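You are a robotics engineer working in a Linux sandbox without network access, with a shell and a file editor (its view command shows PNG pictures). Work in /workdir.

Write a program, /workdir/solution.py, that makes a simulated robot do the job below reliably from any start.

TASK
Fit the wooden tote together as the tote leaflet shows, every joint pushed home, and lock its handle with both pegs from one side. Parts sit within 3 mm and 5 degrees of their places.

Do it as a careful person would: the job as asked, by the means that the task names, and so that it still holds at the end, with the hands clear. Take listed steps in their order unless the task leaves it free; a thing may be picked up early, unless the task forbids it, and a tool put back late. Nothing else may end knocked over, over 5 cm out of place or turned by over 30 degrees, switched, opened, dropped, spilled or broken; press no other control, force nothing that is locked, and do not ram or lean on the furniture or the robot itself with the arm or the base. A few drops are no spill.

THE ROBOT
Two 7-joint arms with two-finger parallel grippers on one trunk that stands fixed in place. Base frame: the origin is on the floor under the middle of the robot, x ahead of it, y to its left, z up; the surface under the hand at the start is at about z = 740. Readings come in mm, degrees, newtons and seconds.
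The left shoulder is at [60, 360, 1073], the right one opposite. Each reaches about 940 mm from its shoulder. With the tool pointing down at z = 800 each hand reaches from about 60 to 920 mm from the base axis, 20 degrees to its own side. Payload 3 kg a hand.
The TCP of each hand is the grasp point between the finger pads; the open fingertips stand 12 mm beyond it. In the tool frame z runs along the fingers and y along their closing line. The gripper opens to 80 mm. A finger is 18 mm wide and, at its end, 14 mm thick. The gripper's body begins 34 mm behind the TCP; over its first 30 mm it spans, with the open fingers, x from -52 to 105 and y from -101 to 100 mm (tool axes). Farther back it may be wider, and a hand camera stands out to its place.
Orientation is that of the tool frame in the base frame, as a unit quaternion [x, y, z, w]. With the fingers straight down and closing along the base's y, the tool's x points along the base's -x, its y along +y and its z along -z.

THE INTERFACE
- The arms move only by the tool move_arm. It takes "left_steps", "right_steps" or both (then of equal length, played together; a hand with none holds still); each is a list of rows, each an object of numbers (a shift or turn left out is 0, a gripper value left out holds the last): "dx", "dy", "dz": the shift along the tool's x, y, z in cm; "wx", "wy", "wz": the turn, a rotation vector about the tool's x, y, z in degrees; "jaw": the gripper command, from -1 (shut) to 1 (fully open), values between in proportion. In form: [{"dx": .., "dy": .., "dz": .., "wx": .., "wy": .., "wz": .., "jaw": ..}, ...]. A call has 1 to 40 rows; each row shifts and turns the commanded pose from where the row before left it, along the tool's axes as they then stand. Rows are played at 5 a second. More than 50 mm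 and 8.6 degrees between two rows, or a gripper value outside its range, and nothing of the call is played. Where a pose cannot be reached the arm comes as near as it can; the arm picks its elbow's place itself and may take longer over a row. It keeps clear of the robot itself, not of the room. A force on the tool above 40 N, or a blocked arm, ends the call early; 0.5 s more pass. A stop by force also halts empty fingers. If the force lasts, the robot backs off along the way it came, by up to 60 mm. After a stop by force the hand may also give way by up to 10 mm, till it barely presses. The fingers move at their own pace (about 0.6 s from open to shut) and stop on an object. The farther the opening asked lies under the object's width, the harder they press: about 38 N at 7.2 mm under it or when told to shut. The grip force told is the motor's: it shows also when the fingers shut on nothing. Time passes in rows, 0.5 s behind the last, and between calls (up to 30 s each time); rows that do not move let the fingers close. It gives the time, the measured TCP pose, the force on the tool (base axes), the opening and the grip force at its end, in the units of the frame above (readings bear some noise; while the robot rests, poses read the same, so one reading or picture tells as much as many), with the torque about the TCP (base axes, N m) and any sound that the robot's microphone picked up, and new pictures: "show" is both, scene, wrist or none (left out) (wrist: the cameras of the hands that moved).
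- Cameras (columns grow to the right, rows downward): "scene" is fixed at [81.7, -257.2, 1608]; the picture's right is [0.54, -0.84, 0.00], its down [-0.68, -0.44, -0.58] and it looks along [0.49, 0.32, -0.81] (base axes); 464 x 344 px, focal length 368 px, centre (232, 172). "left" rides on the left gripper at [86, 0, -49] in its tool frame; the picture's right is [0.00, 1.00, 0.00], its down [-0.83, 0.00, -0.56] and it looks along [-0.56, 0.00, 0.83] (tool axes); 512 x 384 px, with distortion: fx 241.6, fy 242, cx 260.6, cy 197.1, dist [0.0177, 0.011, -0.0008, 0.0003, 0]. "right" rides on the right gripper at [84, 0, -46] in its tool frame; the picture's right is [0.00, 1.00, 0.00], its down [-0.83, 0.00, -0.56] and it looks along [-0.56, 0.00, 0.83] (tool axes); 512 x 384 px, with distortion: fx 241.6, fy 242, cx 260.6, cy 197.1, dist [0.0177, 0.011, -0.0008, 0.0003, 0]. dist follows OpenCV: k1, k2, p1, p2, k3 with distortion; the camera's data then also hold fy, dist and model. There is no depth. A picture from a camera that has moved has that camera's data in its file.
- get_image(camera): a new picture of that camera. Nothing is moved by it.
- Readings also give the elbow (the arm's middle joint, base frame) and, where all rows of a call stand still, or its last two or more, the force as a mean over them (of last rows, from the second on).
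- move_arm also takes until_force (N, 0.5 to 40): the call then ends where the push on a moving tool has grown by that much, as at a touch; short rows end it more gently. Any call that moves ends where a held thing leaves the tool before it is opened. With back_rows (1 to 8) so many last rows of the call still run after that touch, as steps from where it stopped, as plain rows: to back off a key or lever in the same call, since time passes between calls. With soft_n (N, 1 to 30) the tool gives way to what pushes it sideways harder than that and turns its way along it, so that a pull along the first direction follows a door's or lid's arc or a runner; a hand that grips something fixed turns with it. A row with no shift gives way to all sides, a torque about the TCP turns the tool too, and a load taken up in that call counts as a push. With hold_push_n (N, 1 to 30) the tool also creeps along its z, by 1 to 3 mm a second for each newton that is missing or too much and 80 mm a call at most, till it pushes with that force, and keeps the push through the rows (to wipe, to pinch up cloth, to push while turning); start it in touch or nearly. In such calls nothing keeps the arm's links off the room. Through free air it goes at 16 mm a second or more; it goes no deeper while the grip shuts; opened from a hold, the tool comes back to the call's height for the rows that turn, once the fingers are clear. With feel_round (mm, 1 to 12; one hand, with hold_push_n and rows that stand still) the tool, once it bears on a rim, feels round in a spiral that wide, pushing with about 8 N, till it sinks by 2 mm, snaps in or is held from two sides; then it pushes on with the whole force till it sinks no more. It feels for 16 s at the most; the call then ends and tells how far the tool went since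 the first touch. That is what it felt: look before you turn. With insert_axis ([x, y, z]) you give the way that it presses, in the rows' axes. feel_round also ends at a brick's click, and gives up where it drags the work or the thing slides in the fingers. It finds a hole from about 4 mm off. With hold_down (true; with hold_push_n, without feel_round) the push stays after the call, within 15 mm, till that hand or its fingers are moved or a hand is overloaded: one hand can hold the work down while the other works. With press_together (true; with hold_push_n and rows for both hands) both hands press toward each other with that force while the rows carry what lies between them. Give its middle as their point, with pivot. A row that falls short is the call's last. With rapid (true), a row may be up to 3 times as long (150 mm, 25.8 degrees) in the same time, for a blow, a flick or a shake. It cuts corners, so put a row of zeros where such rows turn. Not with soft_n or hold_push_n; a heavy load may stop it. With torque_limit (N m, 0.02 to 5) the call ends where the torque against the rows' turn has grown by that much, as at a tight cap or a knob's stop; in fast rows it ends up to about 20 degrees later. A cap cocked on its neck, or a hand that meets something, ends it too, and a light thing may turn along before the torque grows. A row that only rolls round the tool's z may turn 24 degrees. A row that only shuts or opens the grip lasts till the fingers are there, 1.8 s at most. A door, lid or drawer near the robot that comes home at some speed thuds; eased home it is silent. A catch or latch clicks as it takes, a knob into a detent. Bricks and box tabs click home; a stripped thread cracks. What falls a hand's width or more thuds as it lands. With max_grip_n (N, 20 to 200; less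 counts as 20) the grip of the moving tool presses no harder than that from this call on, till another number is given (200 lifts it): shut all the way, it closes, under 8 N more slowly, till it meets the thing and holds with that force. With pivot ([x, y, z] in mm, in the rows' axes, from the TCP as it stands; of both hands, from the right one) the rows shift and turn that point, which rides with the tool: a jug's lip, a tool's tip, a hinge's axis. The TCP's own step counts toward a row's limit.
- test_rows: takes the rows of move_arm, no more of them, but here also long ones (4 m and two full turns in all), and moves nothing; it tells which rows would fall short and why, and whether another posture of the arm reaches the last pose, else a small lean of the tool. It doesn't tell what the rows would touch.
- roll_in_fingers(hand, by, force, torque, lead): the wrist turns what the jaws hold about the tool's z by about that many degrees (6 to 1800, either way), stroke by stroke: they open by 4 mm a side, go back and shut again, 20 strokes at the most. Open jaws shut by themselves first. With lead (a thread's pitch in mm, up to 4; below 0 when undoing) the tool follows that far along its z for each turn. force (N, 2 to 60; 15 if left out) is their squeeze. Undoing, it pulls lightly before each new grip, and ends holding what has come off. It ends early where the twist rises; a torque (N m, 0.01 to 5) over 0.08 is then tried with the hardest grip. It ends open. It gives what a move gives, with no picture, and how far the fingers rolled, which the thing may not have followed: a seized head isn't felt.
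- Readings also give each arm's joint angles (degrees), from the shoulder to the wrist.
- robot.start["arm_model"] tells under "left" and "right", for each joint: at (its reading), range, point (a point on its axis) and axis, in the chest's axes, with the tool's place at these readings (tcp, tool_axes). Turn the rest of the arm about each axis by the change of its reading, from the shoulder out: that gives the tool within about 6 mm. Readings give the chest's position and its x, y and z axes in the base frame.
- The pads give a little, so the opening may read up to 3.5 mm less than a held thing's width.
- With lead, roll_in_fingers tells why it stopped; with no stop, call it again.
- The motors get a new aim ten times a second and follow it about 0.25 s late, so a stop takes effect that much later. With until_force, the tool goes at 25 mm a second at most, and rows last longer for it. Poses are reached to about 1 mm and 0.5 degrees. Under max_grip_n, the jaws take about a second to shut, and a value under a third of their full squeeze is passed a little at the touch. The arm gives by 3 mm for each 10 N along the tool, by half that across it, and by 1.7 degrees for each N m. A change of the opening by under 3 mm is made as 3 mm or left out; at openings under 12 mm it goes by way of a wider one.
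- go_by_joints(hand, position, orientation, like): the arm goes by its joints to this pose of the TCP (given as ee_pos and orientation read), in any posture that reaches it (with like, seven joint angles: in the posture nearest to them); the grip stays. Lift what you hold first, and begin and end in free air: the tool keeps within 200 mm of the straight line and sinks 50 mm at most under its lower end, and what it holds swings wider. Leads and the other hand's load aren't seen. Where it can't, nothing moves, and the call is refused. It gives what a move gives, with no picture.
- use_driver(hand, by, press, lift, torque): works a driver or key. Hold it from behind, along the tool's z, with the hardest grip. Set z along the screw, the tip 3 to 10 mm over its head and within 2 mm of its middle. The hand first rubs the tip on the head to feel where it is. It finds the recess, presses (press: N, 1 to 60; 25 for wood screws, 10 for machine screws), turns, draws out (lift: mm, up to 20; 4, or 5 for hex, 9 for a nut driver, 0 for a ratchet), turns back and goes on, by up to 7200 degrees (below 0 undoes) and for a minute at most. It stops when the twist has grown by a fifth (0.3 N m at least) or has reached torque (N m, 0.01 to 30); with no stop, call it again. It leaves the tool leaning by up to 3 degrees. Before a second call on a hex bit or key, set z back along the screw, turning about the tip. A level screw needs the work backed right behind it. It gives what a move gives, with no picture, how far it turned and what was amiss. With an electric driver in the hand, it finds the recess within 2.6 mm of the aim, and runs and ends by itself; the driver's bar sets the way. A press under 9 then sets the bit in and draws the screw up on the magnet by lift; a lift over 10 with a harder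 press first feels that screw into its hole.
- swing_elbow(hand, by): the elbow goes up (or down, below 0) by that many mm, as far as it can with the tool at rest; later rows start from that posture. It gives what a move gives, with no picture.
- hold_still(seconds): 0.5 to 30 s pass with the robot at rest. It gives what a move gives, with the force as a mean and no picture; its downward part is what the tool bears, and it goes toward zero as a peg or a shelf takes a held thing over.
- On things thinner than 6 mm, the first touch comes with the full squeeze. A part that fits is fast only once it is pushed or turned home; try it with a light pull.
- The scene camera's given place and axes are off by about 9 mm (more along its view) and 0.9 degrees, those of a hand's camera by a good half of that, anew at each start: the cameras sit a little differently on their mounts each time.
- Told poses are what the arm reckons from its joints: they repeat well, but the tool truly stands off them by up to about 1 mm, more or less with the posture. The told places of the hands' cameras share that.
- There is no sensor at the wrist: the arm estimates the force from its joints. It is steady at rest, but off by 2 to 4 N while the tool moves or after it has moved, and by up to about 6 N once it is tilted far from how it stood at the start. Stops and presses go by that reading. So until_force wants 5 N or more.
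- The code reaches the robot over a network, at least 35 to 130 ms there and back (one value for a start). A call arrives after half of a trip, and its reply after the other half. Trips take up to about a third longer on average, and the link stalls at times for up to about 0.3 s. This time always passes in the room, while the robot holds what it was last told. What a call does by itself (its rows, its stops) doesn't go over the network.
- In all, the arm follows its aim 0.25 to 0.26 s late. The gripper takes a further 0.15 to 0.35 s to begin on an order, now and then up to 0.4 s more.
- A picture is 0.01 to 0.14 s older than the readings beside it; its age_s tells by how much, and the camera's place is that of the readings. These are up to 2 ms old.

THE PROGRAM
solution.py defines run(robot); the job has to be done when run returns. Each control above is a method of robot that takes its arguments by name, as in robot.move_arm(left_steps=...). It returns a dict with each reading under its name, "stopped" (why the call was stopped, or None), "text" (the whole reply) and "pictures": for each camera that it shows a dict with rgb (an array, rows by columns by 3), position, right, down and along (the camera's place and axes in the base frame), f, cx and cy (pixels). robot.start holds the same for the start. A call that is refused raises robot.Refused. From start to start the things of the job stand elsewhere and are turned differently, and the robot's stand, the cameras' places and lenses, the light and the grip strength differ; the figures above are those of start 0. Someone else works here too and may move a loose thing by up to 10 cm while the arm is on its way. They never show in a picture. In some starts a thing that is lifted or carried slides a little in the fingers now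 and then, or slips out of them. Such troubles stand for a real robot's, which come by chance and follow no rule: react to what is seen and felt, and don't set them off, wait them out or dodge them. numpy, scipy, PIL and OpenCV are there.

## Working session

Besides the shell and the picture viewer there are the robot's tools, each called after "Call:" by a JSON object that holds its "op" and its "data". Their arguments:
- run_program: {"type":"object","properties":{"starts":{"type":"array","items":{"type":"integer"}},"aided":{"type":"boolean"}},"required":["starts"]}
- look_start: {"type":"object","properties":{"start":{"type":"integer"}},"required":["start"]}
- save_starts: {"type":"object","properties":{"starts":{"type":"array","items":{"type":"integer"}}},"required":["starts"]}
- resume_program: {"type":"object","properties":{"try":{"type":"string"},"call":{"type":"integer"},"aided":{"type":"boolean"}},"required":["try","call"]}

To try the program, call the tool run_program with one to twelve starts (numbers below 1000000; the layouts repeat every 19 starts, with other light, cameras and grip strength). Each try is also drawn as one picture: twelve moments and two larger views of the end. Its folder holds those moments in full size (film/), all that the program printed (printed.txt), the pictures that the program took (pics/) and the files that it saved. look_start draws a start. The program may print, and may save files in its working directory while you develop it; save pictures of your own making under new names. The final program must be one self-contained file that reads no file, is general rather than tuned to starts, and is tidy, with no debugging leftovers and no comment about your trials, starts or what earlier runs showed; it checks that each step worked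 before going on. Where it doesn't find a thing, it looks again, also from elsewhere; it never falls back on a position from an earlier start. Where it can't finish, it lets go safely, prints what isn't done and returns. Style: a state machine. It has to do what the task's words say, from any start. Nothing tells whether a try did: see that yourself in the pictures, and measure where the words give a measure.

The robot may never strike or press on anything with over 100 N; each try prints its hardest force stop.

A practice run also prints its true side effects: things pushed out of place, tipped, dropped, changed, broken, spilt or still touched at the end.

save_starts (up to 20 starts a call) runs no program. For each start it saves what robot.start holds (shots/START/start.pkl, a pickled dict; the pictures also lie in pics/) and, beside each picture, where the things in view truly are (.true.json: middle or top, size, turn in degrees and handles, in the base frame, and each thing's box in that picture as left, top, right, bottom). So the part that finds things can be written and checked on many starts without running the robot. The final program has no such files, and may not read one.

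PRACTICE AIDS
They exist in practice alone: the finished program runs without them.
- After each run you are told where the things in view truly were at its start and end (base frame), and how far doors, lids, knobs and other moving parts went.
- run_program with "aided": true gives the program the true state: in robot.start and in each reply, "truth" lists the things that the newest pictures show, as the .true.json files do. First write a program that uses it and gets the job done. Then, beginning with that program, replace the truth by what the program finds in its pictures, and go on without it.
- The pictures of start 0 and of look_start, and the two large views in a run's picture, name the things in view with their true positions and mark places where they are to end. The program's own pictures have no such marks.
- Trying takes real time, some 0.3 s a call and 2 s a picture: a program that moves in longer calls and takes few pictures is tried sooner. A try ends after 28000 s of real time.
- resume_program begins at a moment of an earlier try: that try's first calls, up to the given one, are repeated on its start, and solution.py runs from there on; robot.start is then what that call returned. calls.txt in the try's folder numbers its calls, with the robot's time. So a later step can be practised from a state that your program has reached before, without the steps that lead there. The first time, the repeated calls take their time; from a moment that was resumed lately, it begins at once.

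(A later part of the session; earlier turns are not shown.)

```bash
cd /workdir; wc -l src/*; cat src/00_head.py src/10_shapes.py src/20_fit.py
```

```text
   84 src/00_head.py
  147 src/10_shapes.py
  222 src/20_fit.py
   97 src/25_spot.py
  174 src/30_arm.py
  309 src/40_plan.py
  647 src/50_job.py
 1680 total
"""Fit the wooden tote together: ends, sides, dividers, lid, handle and two locking pegs.

Lengths are in mm.  Poses are 4 x 4 matrices.  Parts are found by fitting their drawings to the
edges in the hand cameras' pictures; grasps are planned against those drawings.
"""
import copy
import functools
import itertools

import cv2
import numpy as np
from scipy import fft, ndimage
from scipy.spatial import cKDTree
from scipy.spatial.transform import Rotation

HANDS = ("left", "right")
TABLE = 740.0
X, Y, Z = np.eye(3)


# ---------------------------------------------------------------- poses

def shift(x=0.0, y=0.0, z=0.0):
    pose = np.eye(4)
    pose[:3, 3] = x, y, z
    return pose


def spin(vector):
    """Rotation matrix of a rotation vector in radians."""
    return cv2.Rodrigues(np.asarray(vector, float))[0]


def turn(axis, degrees):
    pose = np.eye(4)
    pose[:3, :3] = spin(axis * np.radians(degrees))
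    return pose


def twist(step):
    """Pose of a small step: three shifts and a rotation vector in radians."""
    pose = shift(*step[:3])
    pose[:3, :3] = spin(step[3:])
    return pose


def untwist(pose):
    return np.r_[pose[:3, 3], Rotation.from_matrix(pose[:3, :3]).as_rotvec()]


inv = np.linalg.inv


def apply(pose, points):
    return points @ pose[:3, :3].T + pose[:3, 3]


def unit(vectors):
    return vectors / np.maximum(np.linalg.norm(vectors, axis=-1, keepdims=True), 1e-9)


def apart(a, b):
    """Distance in mm and angle in degrees between two poses."""
    step = untwist(inv(a) @ b)
    return np.linalg.norm(step[:3]), np.degrees(np.linalg.norm(step[3:]))


def heading(pose):
    return np.degrees(np.arctan2(pose[1, 0], pose[0, 0]))


def slant(pose):
    """How many degrees a pose's z leans from upright."""
    return np.degrees(np.arccos(pose[2, 2].clip(-1, 1)))


def footing(pose):
    """The level frame on the table under a pose."""
    return shift(*pose[:2, 3], TABLE) @ turn(Z, heading(pose))


DOWN = turn(Y, 180)     # fingers down, closing along y, the camera looking along +x


# ---------------------------------------------------------------- drawings of the things

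def block(x0, x1, y0, y1, z0, z1):
    return np.array([[x0, y0, z0], [x1, y1, z1]], float)


def both(x0, x1, y0, y1, z0, z1):
    """A block and its mirror image in x."""
    return [block(x0, x1, y0, y1, z0, z1), block(-x1, -x0, y0, y1, z0, z1)]


def block_edges(blocks, pitch):
    """Points along the edges of a union of blocks, with their directions."""
    cuts = [np.unique(blocks[:, :, k]) for k in range(3)]
    cells = np.stack(np.meshgrid(*[(c[1:] + c[:-1]) / 2 for c in cuts], indexing="ij"), -1)
    inside = (cells[..., None, :] > blocks[:, 0]) & (cells[..., None, :] < blocks[:, 1])
    solid = np.pad(inside.all(-1).any(-1), 1).astype(int)
    points, ways = [], []
    for k in range(3):
        a, b = (k + 1) % 3, (k + 2) % 3
        grid = solid.transpose(a, b, k)
        corner = (grid[1:, 1:] + grid[:-1, 1:] + grid[1:, :-1] + grid[:-1, :-1]) % 2
        for i, j in zip(*np.nonzero(corner.any(-1))):
            ends = cuts[k][np.nonzero(np.diff(corner[i, j]))[0]]
            for start, stop in ends.reshape(-1, 2):
                count = max(2, round((stop - start) / pitch))
                run = np.zeros((count, 3))
                run[:, a], run[:, b] = cuts[a][i], cuts[b][j]
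                run[:, k] = start + (stop - start) * (np.arange(count) + 1) / (count + 1)
                points.append(run)
                ways.append(np.tile(np.eye(3)[k], (count, 1)))
    return points, ways


def ring(centre, axis, radius, count=20):
    """Points round a circle about one of the axes, with their directions."""
    a, b = np.eye(3)[(axis + 1) % 3], np.eye(3)[(axis + 2) % 3]
    angle = np.arange(count)[:, None] * 2 * np.pi / count
    return centre + radius * (np.cos(angle) * a + np.sin(angle) * b), np.cos(angle) * b - np.sin(angle) * a


class Shape:
    """A solid made of blocks and round rods (axis, a point on it, length from there, radius).

    rims are circles to be seen on it; fills are blocks that show no edges of their own.
    """

    def __init__(self, paint, blocks=(), rods=(), rims=(), fills=(), pitch=4.0):
        self.paint, self.rods = paint, [(axis, np.array(foot, float), length, radius) for axis, foot, length, radius in rods]
        points, ways = block_edges(np.array(blocks), pitch) if len(blocks) else ([], [])
        for rim in rims:
            circle, directions = ring(*rim)
            points.append(circle)
            ways.append(directions)
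        self.points, self.ways = np.vstack(points), np.vstack(ways)
        self.blocks = np.array([*blocks, *fills]).reshape(-1, 2, 3)
        hulls = []
        for axis, foot, length, radius in self.rods:
            hulls.append(np.array([foot - radius, foot + radius]))
            hulls[-1][:, axis] = foot[axis], foot[axis] + length
        self.hull = np.array([*self.blocks, *hulls])
        self.bounds = np.array([self.hull[:, 0].min(0), self.hull[:, 1].max(0)])
        self.radius = np.linalg.norm(np.abs(self.bounds).max(0))

    def grid(self):
        """Points some 8 mm apart through the box round the solid."""
        lines = [np.linspace(low, high, int((high - low) / 8) + 2) for low, high in self.bounds.T]
        return np.stack(np.meshgrid(*lines), -1).reshape(-1, 3)

    def edges(self, eye):
        """Edge points and directions, with the outlines of the rods as seen from eye."""
        points, ways = [self.points], [self.ways]
        for axis, foot, length, radius in self.rods:
            along = np.eye(3)[axis]
            out = (eye - foot) * (1 - along)
            near = min(radius / max(np.linalg.norm(out), 1e-6), 1.0)
            line = foot + along * np.arange(2, length - 1, min(radius / 1.5, 2.5))[:, None]
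            for side in (-1, 1):
                points.append(line + radius * (near * unit(out) + side * np.sqrt(1 - near ** 2) * np.cross(along, unit(out))))
                ways.append(np.tile(along, (len(line), 1)))
        return np.vstack(points), np.vstack(ways)

    def hides(self, eye, points, slack=0.35):
        """Which of the points lie behind or inside this solid, seen from eye."""
        rays = points - eye
        rays[np.abs(rays) < 1e-6] = 1e-6
        hidden = crosses(self.bounds[None] + np.array([[slack], [-slack]]), eye, rays)
        which = np.nonzero(hidden)[0]
        rays = rays[which]
        hit = np.zeros(len(rays), bool)
        if len(self.blocks):
            hit |= crosses(self.blocks + np.array([[slack], [-slack]]), eye, rays)
        for axis, foot, length, radius in self.rods:
            rest, start = [k for k in range(3) if k != axis], eye - foot
            span = np.sort((np.array([slack, length - slack]) - start[axis]) / rays[:, [axis]], 1).clip(0, 1)
            nearest = (-(rays[:, rest] @ start[rest]) / (rays[:, rest] ** 2).sum(1)).clip(span[:, 0], span[:, 1])
            close = np.linalg.norm(start[rest] + nearest[:, None] * rays[:, rest], axis=1) < radius - slack
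            hit |= close & (span[:, 1] > span[:, 0])
        hidden[which] = hit
        return hidden

    def distance(self, points):
        """Distance of each point from the solid; below zero inside it."""
        out = np.maximum(self.hull[:, 0] - points[:, None], points[:, None] - self.hull[:, 1])
        return (np.linalg.norm(out.clip(0), axis=2) + out.max(2).clip(None, 0)).min(1)


def crosses(blocks, eye, rays):
    """Which of the stretches from eye to eye + ray pass through one of the blocks."""
    a, b = (blocks[:, 0] - eye) / rays[:, None], (blocks[:, 1] - eye) / rays[:, None]
    return (np.minimum(a, b).max(2).clip(0) < np.maximum(a, b).min(2).clip(None, 1)).any(1)


def rack(length, width, slots):
    """A board stand: two slotted rails along y, joined at their ends."""
    cuts = [-length, *[at + side * gap for at, gap in slots for side in (-1, 1)], length]
    teeth = [b for y0, y1 in zip(cuts[::2], cuts[1::2]) for b in both(width - 12, width, y0, y1, 0, 36)]
    ties = [block(-width, width, -length, 12 - length, 0, 20), block(-width, width, length - 12, length, 0, 20)]
    return Shape("blue", teeth + ties + both(width - 12, width, -length, length, 0, 20))


SHAPES = {
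    "floor": Shape("pine", [block(-90.6, 90.6, -70, 70, -18, 0), *both(109.4, 130, -70, 70, -18, 0),
                    block(-130, 130, 25.4, 70, -18, 0), block(-130, 130, -70, -25.4, -18, 0)]),
    "end": Shape("pine", [block(-25, 25, -9, 9, -17, 28), block(-70, 70, -9, 9, 0, 28), block(-43.6, 43.6, -9, 9, 0, 56),
                  block(-30, 30, -9, 9, 0, 105), *both(56.4, 70, -9, 9, 0, 56), *both(9.4, 30, -9, 9, 0, 135)],
                 rims=[((x, 0, 120), 0, 4.6) for x in (-30, -9.4, 9.4, 30)]),
    "side": Shape("red", [block(-90.6, 90.6, -6, 6, 0, 28), block(-31.6, 31.6, -6, 6, 0, 56), *both(44.4, 90.6, -6, 6, 0, 56),
                   *both(44.4, 130, -6, 6, 28, 56), *both(109.4, 130, -6, 6, 0, 56)]),
    "divider": Shape("brown", [block(-70, 70, -6, 6, 28, 56), block(-43.6, 43.6, -6, 6, 0, 56), *both(56.4, 70, -6, 6, 0, 56)]),
    "lid": Shape("pine", [block(-44, 44, -56, 56, 0, 7), block(-31, 31, -43, 43, -6, 7)], rods=[(2, (0, 0, 7), 8, 7), (2, (0, 0, 15), 12, 10)],
                 rims=[((0, 0, z), 2, radius) for z, radius in ((7, 7), (15, 10), (27, 10))]),
    "handle": Shape("orange", both(90, 130, -9, 9, -15, 15), [(0, (-86, y, z), 172, 4) for y in (-9, 9) for z in (-11, 11)],
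                    rims=[*[((x, y, 0), 1, 4.6) for x in (-100, 100) for y in (-9, 9)],
                          *[((x, y, z), 2, 4) for x in (-86, 86) for y in (-9, 9) for z in (-11, 11)]],
                    fills=[block(-100, 100, -9.4, 9.4, -15.4, 15.4), block(-86, 86, -13, 13, -11.5, 11.5)]),
    "peg": Shape("brown", rods=[(0, (-16, 0, 0), 16, 9), (0, (0, 0, 0), 61, 4)],
                 rims=[((x, 0, 0), 0, radius) for x, radius in ((-15.7, 8.7), (-0.3, 8.7), (0, 4), (63, 2.8))]),
    "fork top": Shape("pine", [block(0.2, 20.6, -9, 9, 14.9, 15), block(39.4, 59.8, -9, 9, 14.9, 15)], pitch=1.5),
    "long stand": rack(101, 40, [(-77, 6.5), (-27, 6.5), (25, 9.5), (77, 9.5)]),
    "short stand": rack(50, 72, [(-26, 6.5), (26, 6.5)]),
    "peg rest": Shape("blue", [block(-25, 25, -40, 40, 0, 16), block(-25, 25, -20.5, 20.5, 0, 21),
                       block(-25, 25, 29.5, 40, 0, 21), block(-25, 25, -40, -29.5, 0, 21)]),
}


# ---------------------------------------------------------------- pictures and fitting

def finger_blocks(gap):
    """The two fingers in the tool frame."""
    parts = [(-9, 9, 0, 14, -8, 12), (-10, 10, 6, 22, -20, -4), (-11, 11, 0, 27, -36, -20)]
    return [block(x0, x1, *sorted((side * (gap / 2 + y0), side * (gap / 2 + y1))), z0, z1)
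            for side in (-1, 1) for x0, x1, y0, y1, z0, z1 in parts]


PAINTS = {      # log red/green, log blue/green and log green, each less that of the table
    "table": [(0, 0, 0), (0.05, -0.1, -0.6)],
    "blue": [(-0.18, 0.32, -0.4), (-0.08, 0.18, -1.0)],
    "red": [(0.75, -0.07, -0.8)],
    "orange": [(0.37, -0.27, -0.1), (0.42, -0.3, -0.5)],
    "pine": [(0.19, -0.12, 0.2), (0.22, -0.2, -0.15)],
    "brown": [(0.33, -0.08, -0.7), (0.3, -0.12, -1.2)],
    "white": [(0.07, 0.1, 0.3)],
}


class View:
    """A picture of a hand camera, with the tool's pose and opening at that moment."""

    def __init__(self, arm, picture, tool, gap):
        self.arm, self.tool, self.rgb = arm, tool, picture["rgb"]
        self.focal = np.array([picture["f"], picture.get("fy", picture["f"])])
        self.centre = np.array([picture["cx"], picture["cy"]]) - 0.5
        self.lens = np.array(picture.get("dist", np.zeros(5)), float)
        self.size, self.load = np.array(self.rgb.shape[1::-1]), arm.load
        self.fingers = np.array(finger_blocks(gap)) + np.array([[-1.5], [1.5]])

    def tones(self):
        return cv2.GaussianBlur(16 * np.sqrt(self.rgb.astype(np.float32) + 4), (0, 0), 0.6)

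    def paints(self):
        """For each pixel, the number of the nearest of PAINTS."""
        tint = np.log(cv2.blur(self.rgb, (2, 2)).astype(np.float32) + 4)
        tint = np.dstack([tint[..., 0] - tint[..., 1], tint[..., 2] - tint[..., 1], tint[..., 1]])
        table = tint[(np.abs(tint[..., 0] + 0.14) < 0.16) & (tint[..., 1] < -0.02) & (tint[..., 2] > 4.2)]
        tint -= np.median(table, 0) if len(table) > 5000 else (-0.06, -0.12, 5.0)
        weights = np.float32([1, 1, 0.04])
        return np.argmin([np.min([(tint - np.float32(shade)) ** 2 @ weights for shade in shades], 0) for shades in PAINTS.values()], 0).astype(np.int8)

    @property
    def camera(self):
        return self.tool @ self.arm.mount

    def pixels(self, local):
        """Pixels of points in the camera's frame."""
        depth = np.maximum(local[:, 2], 1e-3)
        x, y = (local[:, 0] / depth).clip(-2, 2), (local[:, 1] / depth).clip(-2, 2)
        k1, k2, p1, p2, k3 = self.lens
        r2 = x * x + y * y
        gain = 1 + r2 * (k1 + r2 * (k2 + r2 * k3))
        bent = np.stack([x * gain + 2 * p1 * x * y + p2 * (r2 + 2 * x * x), y * gain + p1 * (r2 + 2 * y * y) + 2 * p2 * x * y], 1)
        return bent * self.focal + self.centre

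    def project(self, points):
        """Pixels of points in the base frame, and which of them the picture holds clear of the fingers."""
        local = apply(inv(self.camera), points)
        pixels = self.pixels(local)
        shown = (local[:, 2] > 15) & (pixels > 3).all(1) & (pixels < self.size - 4).all(1)
        low = np.nonzero(shown & (pixels[:, 1] > 0.65 * self.size[1]))[0]
        eye = self.arm.mount[:3, 3]
        shown[low] = ~crosses(self.fingers, eye, apply(inv(self.tool), points[low]) - eye + 1e-6)
        return pixels, shown


class Thing:
    """Something in the room.  Its pose is given in the base frame, or in the tool frame while an arm holds it."""

    def __init__(self, kind, pose, holder=None):
        self.kind, self.shape, self.pose, self.holder = kind, SHAPES[kind], pose, holder

    def place(self, view):
        if self.holder is None:
            return self.pose
        return (view.tool if view.arm is self.holder else self.holder.pose) @ self.pose


def visible_edges(view, thing, others):
    """Edge points of a thing that the view shows, and their directions, in the thing's frame."""
    pose, eye = thing.place(view), view.camera[:3, 3]
    points, ways = thing.shape.edges(apply(inv(pose), eye))
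    world = apply(pose, points)
    shown = view.project(world)[1] & (world[:, 2] > TABLE - 4)
    for other in others:
        back, which = inv(other.place(view)), np.nonzero(shown)[0]
        slack = 0.35 if other is thing else -3 if other.holder and not thing.holder else 0.9
        shown[which] = ~other.shape.hides(apply(back, eye), apply(back, world[which]), slack)
    return points[shown], ways[shown]


def find_edges(tones, pixels, normals, reach):
    """Offset along each normal to the likeliest edge within reach pixels, and that edge's contrast."""
    steps = np.arange(-reach - 1, reach + 1.01, 0.5)
    across = normals[:, ::-1] * (-1, 1)
    profile = 0
    for aside in (-1.5, 0, 1.5):
        at = (pixels[:, None] + steps[:, None] * normals[:, None] + aside * across[:, None]).astype(np.float32)
        profile = profile + cv2.remap(tones, at[..., 0], at[..., 1], cv2.INTER_LINEAR, borderMode=cv2.BORDER_REPLICATE) / 3
    slope = np.linalg.norm(profile[:, 2:] - profile[:, :-2], axis=2)
    peaks = (slope[:, 1:-1] >= slope[:, 2:]) & (slope[:, 1:-1] > slope[:, :-2])
    merit = np.sqrt(slope[:, 1:-1]) * peaks * np.exp(-(steps[2:-2] / reach) ** 2)
    best, rows = merit.argmax(1) + 1, np.arange(len(pixels))
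    before, peak, after = slope[rows, best - 1], slope[rows, best], slope[rows, best + 1]
    fine = (0.5 * (before - after) / np.minimum(before - 2 * peak + after, -1e-6)).clip(-1, 1)
    return steps[best + 1] + 0.5 * fine, peak * (merit.max(1) > 0)


class Body:
    """Things that move as one in a fit.  play is how far they may stray in their frame (mm, then degrees)."""

    def __init__(self, things, play, frame=None):
        self.things = things
        self.frame = things[0].pose if frame is None else frame
        self.first = self.frame
        self.seats = [inv(self.frame) @ thing.pose for thing in things]
        self.play = np.r_[play[:3], np.radians(play[3:])]
        self.match = self.count = 0
        self.doubt = self.play

    def put(self, frame):
        self.frame = frame
        for thing, seat in zip(self.things, self.seats):
            thing.pose = frame @ seat


COARSE = (12, 9, 7, 5, 4, 3, 2.5, 2, 2)
WIDE = (16, 14, *COARSE)
FINE = (5, 4, 3, 2.5, 2, 2)
MOUNT_PLAY = np.r_[6, 6, 12, np.radians([1, 1, 1])]


def fit(views, bodies, others=(), reaches=FINE, arms=()):
    """Move the bodies, and the cameras of the given arms on their mounts, till drawn and seen edges agree.

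    Each body gets match (the share of its edge points that found their edge), count and doubt.
    """
    solids = {*others, *[thing for body in bodies for thing in body.things]}
    size = 6 * (len(bodies) + len(arms))
    shown = {}
    for round_, reach in enumerate(reaches):
        normal, pull = np.zeros((size, size)), np.zeros(size)
        for b, body in enumerate(bodies):
            found = total = 0
            for (v, view), (t, thing) in itertools.product(enumerate(views), enumerate(body.things)):
                if round_ % 3 == 0:
                    shown[b, v, t] = visible_edges(view, thing, solids)
                points, ways = shown[b, v, t]
                if not len(points):
                    continue
                seen = inv(view.camera) @ thing.place(view)
                local = apply(seen, points)
                pixels = view.pixels(local)
                along = view.pixels(apply(seen, points + ways)) - pixels
                normals = unit(along)[:, ::-1] * (-1, 1)
                offset, contrast = find_edges(view.tones, pixels, normals, reach)
                long = np.linalg.norm(along, axis=1) * local[:, 2] > 0.25 * view.focal[0]
                weight = long * ((contrast - 2.5) / 6).clip(0, 1) / (1 + (offset / (0.22 * reach)) ** 2)
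                found += (long * ((contrast - 2) / 2).clip(0, 1) * (np.abs(offset) < 1)).sum()
                total += long.sum()
                slope = normals * view.focal / local[:, 2:]
                slope = np.c_[slope, -(slope * local[:, :2]).sum(1) / local[:, 2]]
                own = slope @ (seen @ inv(body.seats[t]))[:3, :3]
                jacobian = np.zeros((len(points), size))
                jacobian[:, 6 * b:6 * b + 6] = np.c_[own, np.cross(apply(body.seats[t], points), own)]
                if view.arm in arms:
                    k = 6 * (len(bodies) + arms.index(view.arm))
                    jacobian[:, k:k + 6] = -np.c_[slope, np.cross(local, slope)]
                normal += jacobian.T @ (jacobian * weight[:, None])
                pull += jacobian.T @ (weight * offset)
            body.match, body.count = found / max(total, 1), total
        strays = [(untwist(inv(body.first) @ body.frame), body.play) for body in bodies]
        strays += [(untwist(inv(arm.told_mount) @ arm.mount), MOUNT_PLAY) for arm in arms]
        stray, play = np.hstack([s for s, _ in strays]), np.hstack([p for _, p in strays]) + 1e-6
        spread = np.linalg.inv(normal + np.diag(play ** -2))
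        step = (spread @ (pull - stray / play ** 2)).reshape(-1, 6)
        for body, move, doubt in zip(bodies, step, np.sqrt(np.diag(spread)).reshape(-1, 6)):
            body.put(body.frame @ twist(move))
            body.doubt = doubt
        for arm, move in zip(arms, step[len(bodies):]):
            arm.mount = arm.mount @ twist(move)


def edginess(view, body, frames, others):
    """For each of these frames of the body, how well its drawn edges lie on edges of its own paint."""
    total, count = np.zeros(len(frames)), 10
    for thing, seat in zip(body.things, body.seats):
        points, ways = visible_edges(view, thing, {*others, *body.things})
        if len(points):
            poses = inv(view.camera) @ thing.place(view) @ inv(thing.pose) @ np.array(frames) @ seat
            first, second = [view.pixels((np.c_[at, np.ones(len(at))] @ poses[:, :3].transpose(0, 2, 1)).reshape(-1, 3)) for at in (points, points + ways)]
            normals = 2 * unit(second - first)[:, ::-1] * (-1, 1)
            layers = np.dstack([view.tones, np.float32(view.paints == list(PAINTS).index(thing.shape.paint))])
            one, two = [cv2.remap(layers, np.float32(at).reshape(len(frames), -1, 2), None, cv2.INTER_LINEAR, borderMode=cv2.BORDER_REPLICATE)
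                        for at in (first - normals, first + normals)]
            total += (np.tanh(np.linalg.norm(one - two, axis=2) / 20) * (0.3 + np.maximum(one, two)[..., 3])).sum(1)
            count += len(points)
    return total / count


def best_fit(views, body, frames, others, tries=3, reaches=COARSE):
    """Fit the body from the likeliest few of these frames, and leave it where it fitted best."""
    best, origin = None, body.frame
    if len(frames) > tries:
        frames = [frames[k] for k in np.argsort(-sum(edginess(view, body, frames, others) for view in views))[:tries]]
    for frame in frames:
        body.first = frame
        body.put(frame)
        fit(views, [body], others, reaches)
        merit = body.match * body.count / (body.count + 10)
        if best is None or merit > best[0]:
            best = merit, body.frame, body.match, body.count
    _, frame, body.match, body.count = best
    body.put(frame)
    body.first = origin
    return body
```

```bash
cd /workdir; cat src/25_spot.py src/30_arm.py
```

```text
# ---------------------------------------------------------------- searching the pictures

CELL = 4.0
WORKTOP = (280, 1000, -460, 860)        # the searched area: x from, to, y from, to


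class Plan:
    """What some views show on level grids over an area of the table."""

    def __init__(self, views, area=WORKTOP):
        self.views, self.levels = views, {}
        self.xs, self.ys = np.arange(area[0], area[1], CELL), np.arange(area[2], area[3], CELL)

    def shares(self, paint, height):
        """For each cell at that height: the weight of the views that show the paint there, and of all that show the cell."""
        if height not in self.levels:
            cells = np.stack(np.meshgrid(self.xs, self.ys, height, indexing="ij"), -1).reshape(-1, 3)
            shares = np.zeros((len(PAINTS), len(cells)), np.float32)
            for view in self.views:
                pixels, shown = view.project(cells)
                if view.load:
                    back = inv(view.load.place(view))
                    shown &= ~view.load.shape.hides(apply(back, view.camera[:3, 3]), apply(back, cells), -2)
                columns, rows = np.rint(pixels[shown]).astype(int).T
                shares[view.paints[rows, columns], shown] += unit(view.camera[:3, 3] - cells[shown])[:, 2] ** 4
            self.levels[height] = shares.reshape(-1, len(self.xs), len(self.ys))
        return self.levels[height][list(PAINTS).index(paint)], self.levels[height].sum(0)

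    def spot(self, things, count=3):
        """Likely places of things that stand together: (score, shift and turn on the table), best first.

        The things are given as they would rest about the origin.  A place scores where the views show
        the paint of each top face on that face, and at least one view shows another paint beside it.
        """
        boxes = [(np.sort(apply(thing.pose, box), 0), "brown" if thing.kind == "lid" and k > 1 else thing.shape.paint)
                 for thing in things for k, box in enumerate(thing.shape.hull)]
        half = int(max(np.linalg.norm(np.abs(box[:, :2]).max(0)) for box, _ in boxes) / CELL) + 5
        steps = CELL * np.arange(-half, half + 1)
        cells = np.stack(np.meshgrid(steps, steps, indexing="ij"), -1)
        terms, covered, weight = [], np.zeros(cells.shape[:2], bool), 0
        for top, paint in sorted({(round(box[1, 2]), paint) for box, paint in boxes}, reverse=True):
            away = np.min([np.maximum(box[0, :2] - cells, cells - box[1, :2]).max(2) for box, own in boxes
                           if own == paint and round(box[1, 2]) >= top], 0)
            inside, outside = (away <= 0) & ~covered, (away > 4) & (away < 16) & ~covered
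            covered |= inside
            if inside.sum() > 15:
                painted, seen = self.shares(paint, top - 2)
                worth = np.float32(inside.sum() ** 0.25)
                terms.append((painted / (seen + 0.03), inside * worth / np.float32(inside.sum())))
                terms.append((-((painted + 0.02) / (seen + 0.04)) ** 3, outside * worth / np.float32(outside.sum())))
                weight += worth
        size = [cv2.getOptimalDFTSize(len(axis) + half) for axis in (self.xs, self.ys)]
        spectra = [fft.rfft2(evidence, size) for evidence, _ in terms]
        best, best_turn = np.full((len(self.xs), len(self.ys)), -1.0), 0
        for degrees in range(0, 360, 6):
            warp = cv2.getRotationMatrix2D((half, half), degrees + 180, 1)
            total = sum(spectrum * fft.rfft2(cv2.warpAffine(pattern, warp, pattern.shape), size) for spectrum, (_, pattern) in zip(spectra, terms))
            score = fft.irfft2(total, size)[half:half + len(self.xs), half:half + len(self.ys)] / weight
            best_turn, best = np.where(score > best, degrees, best_turn), np.maximum(score, best)
        places = []
        for _ in range(count):
            i, j = np.unravel_index(best.argmax(), best.shape)
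            places.append((best[i, j], shift(self.xs[i], self.ys[j]) @ turn(Z, best_turn[i, j])))
            best[max(i - 5, 0):i + 6, max(j - 5, 0):j + 6] = -1
        return places

    def bare(self):
        """The middles of the cells where the bare table is seen."""
        cells = np.stack(np.meshgrid(self.xs, self.ys, indexing="ij"), -1)
        return cells[ndimage.binary_opening(self.shares("table", TABLE)[0] > 0)]

    def wall(self):
        """How far to the left the table top is seen to reach."""
        table = self.shares("table", TABLE)[0] > 0
        return self.ys[np.nonzero(table.sum(0) > 20)[0].max(initial=0)]

    def leaflet(self):
        """How far ahead the foot of the leaflets stands."""
        painted, seen = self.shares("white", TABLE)
        white = ndimage.binary_opening(painted > 0.7 * seen, np.ones((3, 8))) & (self.xs[:, None] > 650)
        return self.xs[np.nonzero(white.sum(1) > 25)[0].min(initial=len(self.xs) - 1)] - CELL


def kit():
    """The things as they are laid out, in groups that stand together about the origin."""
    board = TABLE + 20
    return [
        [Thing("floor", shift(z=TABLE + 18))],
        [Thing("long stand", shift(z=TABLE)), *[Thing("divider", shift(0, y, board)) for y in (-77, -27)],
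         *[Thing("end", shift(0, y, board)) for y in (25, 77)]],
        [Thing("short stand", shift(z=TABLE)), *[Thing("side", shift(0, y, board)) for y in (-26, 26)]],
        [Thing("peg rest", shift(z=TABLE)), *[Thing("peg", shift(-27, y, board)) for y in (-24.5, 24.5)]],
        [Thing("lid", shift(z=TABLE + 6))],
        [Thing("handle", shift(z=TABLE + 15))],
    ]


# ---------------------------------------------------------------- the arms

GIRTH = 55
HAND_BALLS = np.array([(0, -55, -65), (0, 55, -65), (65, 0, -70), (0, 0, -65), (0, 0, -130), (0, 0, -190), (0, 0, -245)], float)


class Trouble(Exception):
    """A step did not go as planned."""


class Chain:
    """Kinematics of one arm."""

    def __init__(self, start, hand):
        model, axes, chest = start["arm_model"][hand], np.array(start["chest axes"]).T, np.array(start["chest position"])
        self.zero, self.limits = np.array(model["at"]), np.array(model["range"])
        self.points, self.axes = np.array(model["point"]) @ axes.T + chest, unit(np.array(model["axis"]) @ axes.T)
        self.tool = shift(*(axes @ model["tcp"] + chest))
        self.tool[:3, :3] = Rotation.from_matrix(axes @ np.array(model["tool_axes"]).T).as_matrix()

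    def forward(self, joints):
        """The tool's pose, and a point and the axis of each joint."""
        frame, points, axes = np.eye(4), np.empty((7, 3)), np.empty((7, 3))
        for k, angle in enumerate(np.radians(joints - self.zero)):
            points[k], axes[k] = apply(frame, self.points[k]), frame[:3, :3] @ self.axes[k]
            link = np.eye(4)
            link[:3, :3] = spin(self.axes[k] * angle)
            link[:3, 3] = self.points[k] - link[:3, :3] @ self.points[k]
            frame = frame @ link
        return frame @ self.tool, points, axes

    def solve(self, pose, joints, swivel):
        """Joint angles near the given ones that reach the pose with the third joint at swivel, or None."""
        for _ in range(30):
            tool, points, axes = self.forward(joints)
            miss = np.r_[pose[:3, 3] - tool[:3, 3], 300 * cv2.Rodrigues(pose[:3, :3] @ tool[:3, :3].T)[0].ravel(),
                         100 * np.radians(swivel - joints[2])]
            if np.linalg.norm(miss) < 0.5:
                return joints
            jacobian = np.vstack([np.cross(axes, tool[:3, 3] - points).T, 300 * axes.T, 100 * np.eye(7)[2]])
            step = np.degrees(np.linalg.solve(jacobian.T @ jacobian + 100 * np.eye(7), jacobian.T @ miss))
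            moved = (joints + step * min(1, 30 / np.abs(step).max())).clip(self.limits[:, 0] + 2, self.limits[:, 1] - 2)
            if np.abs(moved - joints).max() < 0.02:
                break
            joints = moved
        return None

    def postures(self, pose, swivel):
        """Elbow-up postures that reach the pose."""
        way = pose[:3, 3] - 210 * pose[:3, 2] - self.points[0]
        bearing = np.degrees(np.arctan2(way[1], way[0]))
        roll = heading(pose @ inv(DOWN)) - bearing
        for last in (roll - 360, roll, roll + 360):
            last *= self.axes[6, 2]
            if self.limits[6, 0] - 45 < last < self.limits[6, 1] + 45:
                guess = np.array([(bearing * self.axes[0, 2]) - 0.7 * swivel, 15, swivel, 110, 0, 55, last])
                joints = self.solve(pose, guess.clip(*self.limits.T), swivel)
                if joints is not None:
                    yield joints

    def skeleton(self, joints):
        """Centres of balls of radius GIRTH that cover the forearm, the wrist and the hand."""
        tool, points, axes = self.forward(joints)
        forearm = np.linspace(points[3], points[4], 9)
        return np.vstack([forearm, forearm[4:] + 70 * axes[5], forearm[4:] - 70 * axes[5], apply(tool, HAND_BALLS)])

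    def strain(self, joints):
        """How awkward a posture is: near the joints' limits, stretched out or with the elbow swung aside."""
        room = np.minimum(joints - self.limits[:, 0], self.limits[:, 1] - joints)
        return (((20 - room).clip(0) / 8) ** 2).sum() + (max(0, 62 - joints[3]) / 10) ** 2 + (joints[2] / 40) ** 2 + (joints[4] / 90) ** 2


def camera_pose(picture):
    pose = shift(*picture["position"])
    pose[:3, :3] = Rotation.from_matrix(np.array([picture[k] for k in ("right", "down", "along")]).T).as_matrix()
    return pose


class Arm:
    """One arm with its hand and camera.  pose is where the tool is, aim where it is told to be."""

    def __init__(self, robot, hand):
        self.robot, self.hand = robot, hand
        self.side = 1 if hand == "left" else -1
        self.chain = Chain(robot.start, hand)
        self.read(robot.start)
        self.aim = self.pose
        self.mount = self.told_mount = inv(self.pose) @ camera_pose(robot.start["pictures"][hand])
        self.load = self.grip = None

    def read(self, reply):
        self.pose = shift(*reply[self.hand + "_ee_pos"])
        self.pose[:3, :3] = Rotation.from_quat(reply[self.hand + "_orientation"]).as_matrix()
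        self.joints = np.array(reply[self.hand + "_joint angles"], float)
        self.gap = reply[self.hand + "_finger_gap"]
        self.force = np.array(reply[self.hand + "_force"], float)
        self.stopped = reply["stopped"]
        if self.stopped:
            self.aim = self.pose

    def view(self, reply):
        """The reply's picture.  The camera's axes are told more finely than the tool's, so they refine the pose."""
        picture = reply["pictures"][self.hand]
        self.pose = self.pose.copy()
        self.pose[:3, :3] = camera_pose(picture)[:3, :3] @ self.told_mount[:3, :3].T
        return View(self, picture, self.pose, self.gap)

    def play(self, rows, **options):
        reply = self.robot.move_arm(**{self.hand + "_steps": rows}, **options)
        self.read(reply)
        return reply

    def look(self):
        return self.view(self.play([{}, {}], show="wrist"))

    def rows(self, target, step):
        """Rows along the straight line from the aim to the target."""
        way, angle = target[:3, 3] - self.aim[:3, 3], np.degrees(untwist(inv(self.aim) @ target)[3:])
        count = max(1, int(np.ceil(max(np.linalg.norm(way) / step, np.linalg.norm(angle) / min(6, step)))))
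        rows, axes = [], self.aim[:3, :3]
        for _ in range(count):
            values = np.r_[axes.T @ way / 10, angle] / count
            rows.append(dict(zip(("dx", "dy", "dz", "wx", "wy", "wz"), map(float, values))))
            axes = axes @ spin(np.radians(angle) / count)
        return rows

    def path(self, targets, step=25.0, rest=0, **options):
        """Move in straight lines through the targets, step mm a row.  True if nothing stopped it."""
        rows = []
        for target in targets:
            rows += self.rows(target, step)
            self.aim = target
        rows += [{}] * rest
        for first in range(0, len(rows), 40):
            self.play(rows[first:first + 40], **options)
            if self.stopped:
                return False
        return True

    def line(self, target, step=25.0, **options):
        return self.path([target], step, **options)

    def rest(self):
        """Stand still for a moment and give the force on the tool."""
        stopped = self.stopped
        self.play([{}, {}])
        self.stopped = stopped
        return self.force

    def settle(self, target):
        """Move to a near target with a last row that is large enough to be followed closely."""
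        return self.path([shift(z=2) @ target @ turn(Z, 1.3)], 10) and self.line(target)

    def swing(self, target, joints):
        """Move by the joints into the given posture.  True if the arm got there."""
        try:
            self.read(self.robot.go_by_joints(hand=self.hand, position=target[:3, 3].tolist(), like=joints.tolist(),
                                              orientation=Rotation.from_matrix(target[:3, :3]).as_quat().tolist()))
        except self.robot.Refused as why:
            log("    REFUSED", why, self.joints, joints, show(self.pose), show(target))
            return False
        self.aim = self.pose
        return not self.stopped

    def jaws(self, gap, **options):
        self.play([{"jaw": float(np.clip(gap / 40 - 1, -1, 1))}, {}, {}, {}], **options)


def gaze(arm, target, distance, bearing, slope):
    """Tool pose whose camera looks at the target along that bearing, slope degrees below the horizon."""
    camera = shift(*target) @ turn(Z, bearing) @ turn(Y, slope + 90) @ turn(Z, 90) @ shift(z=-distance)
    return camera @ inv(arm.mount)
```

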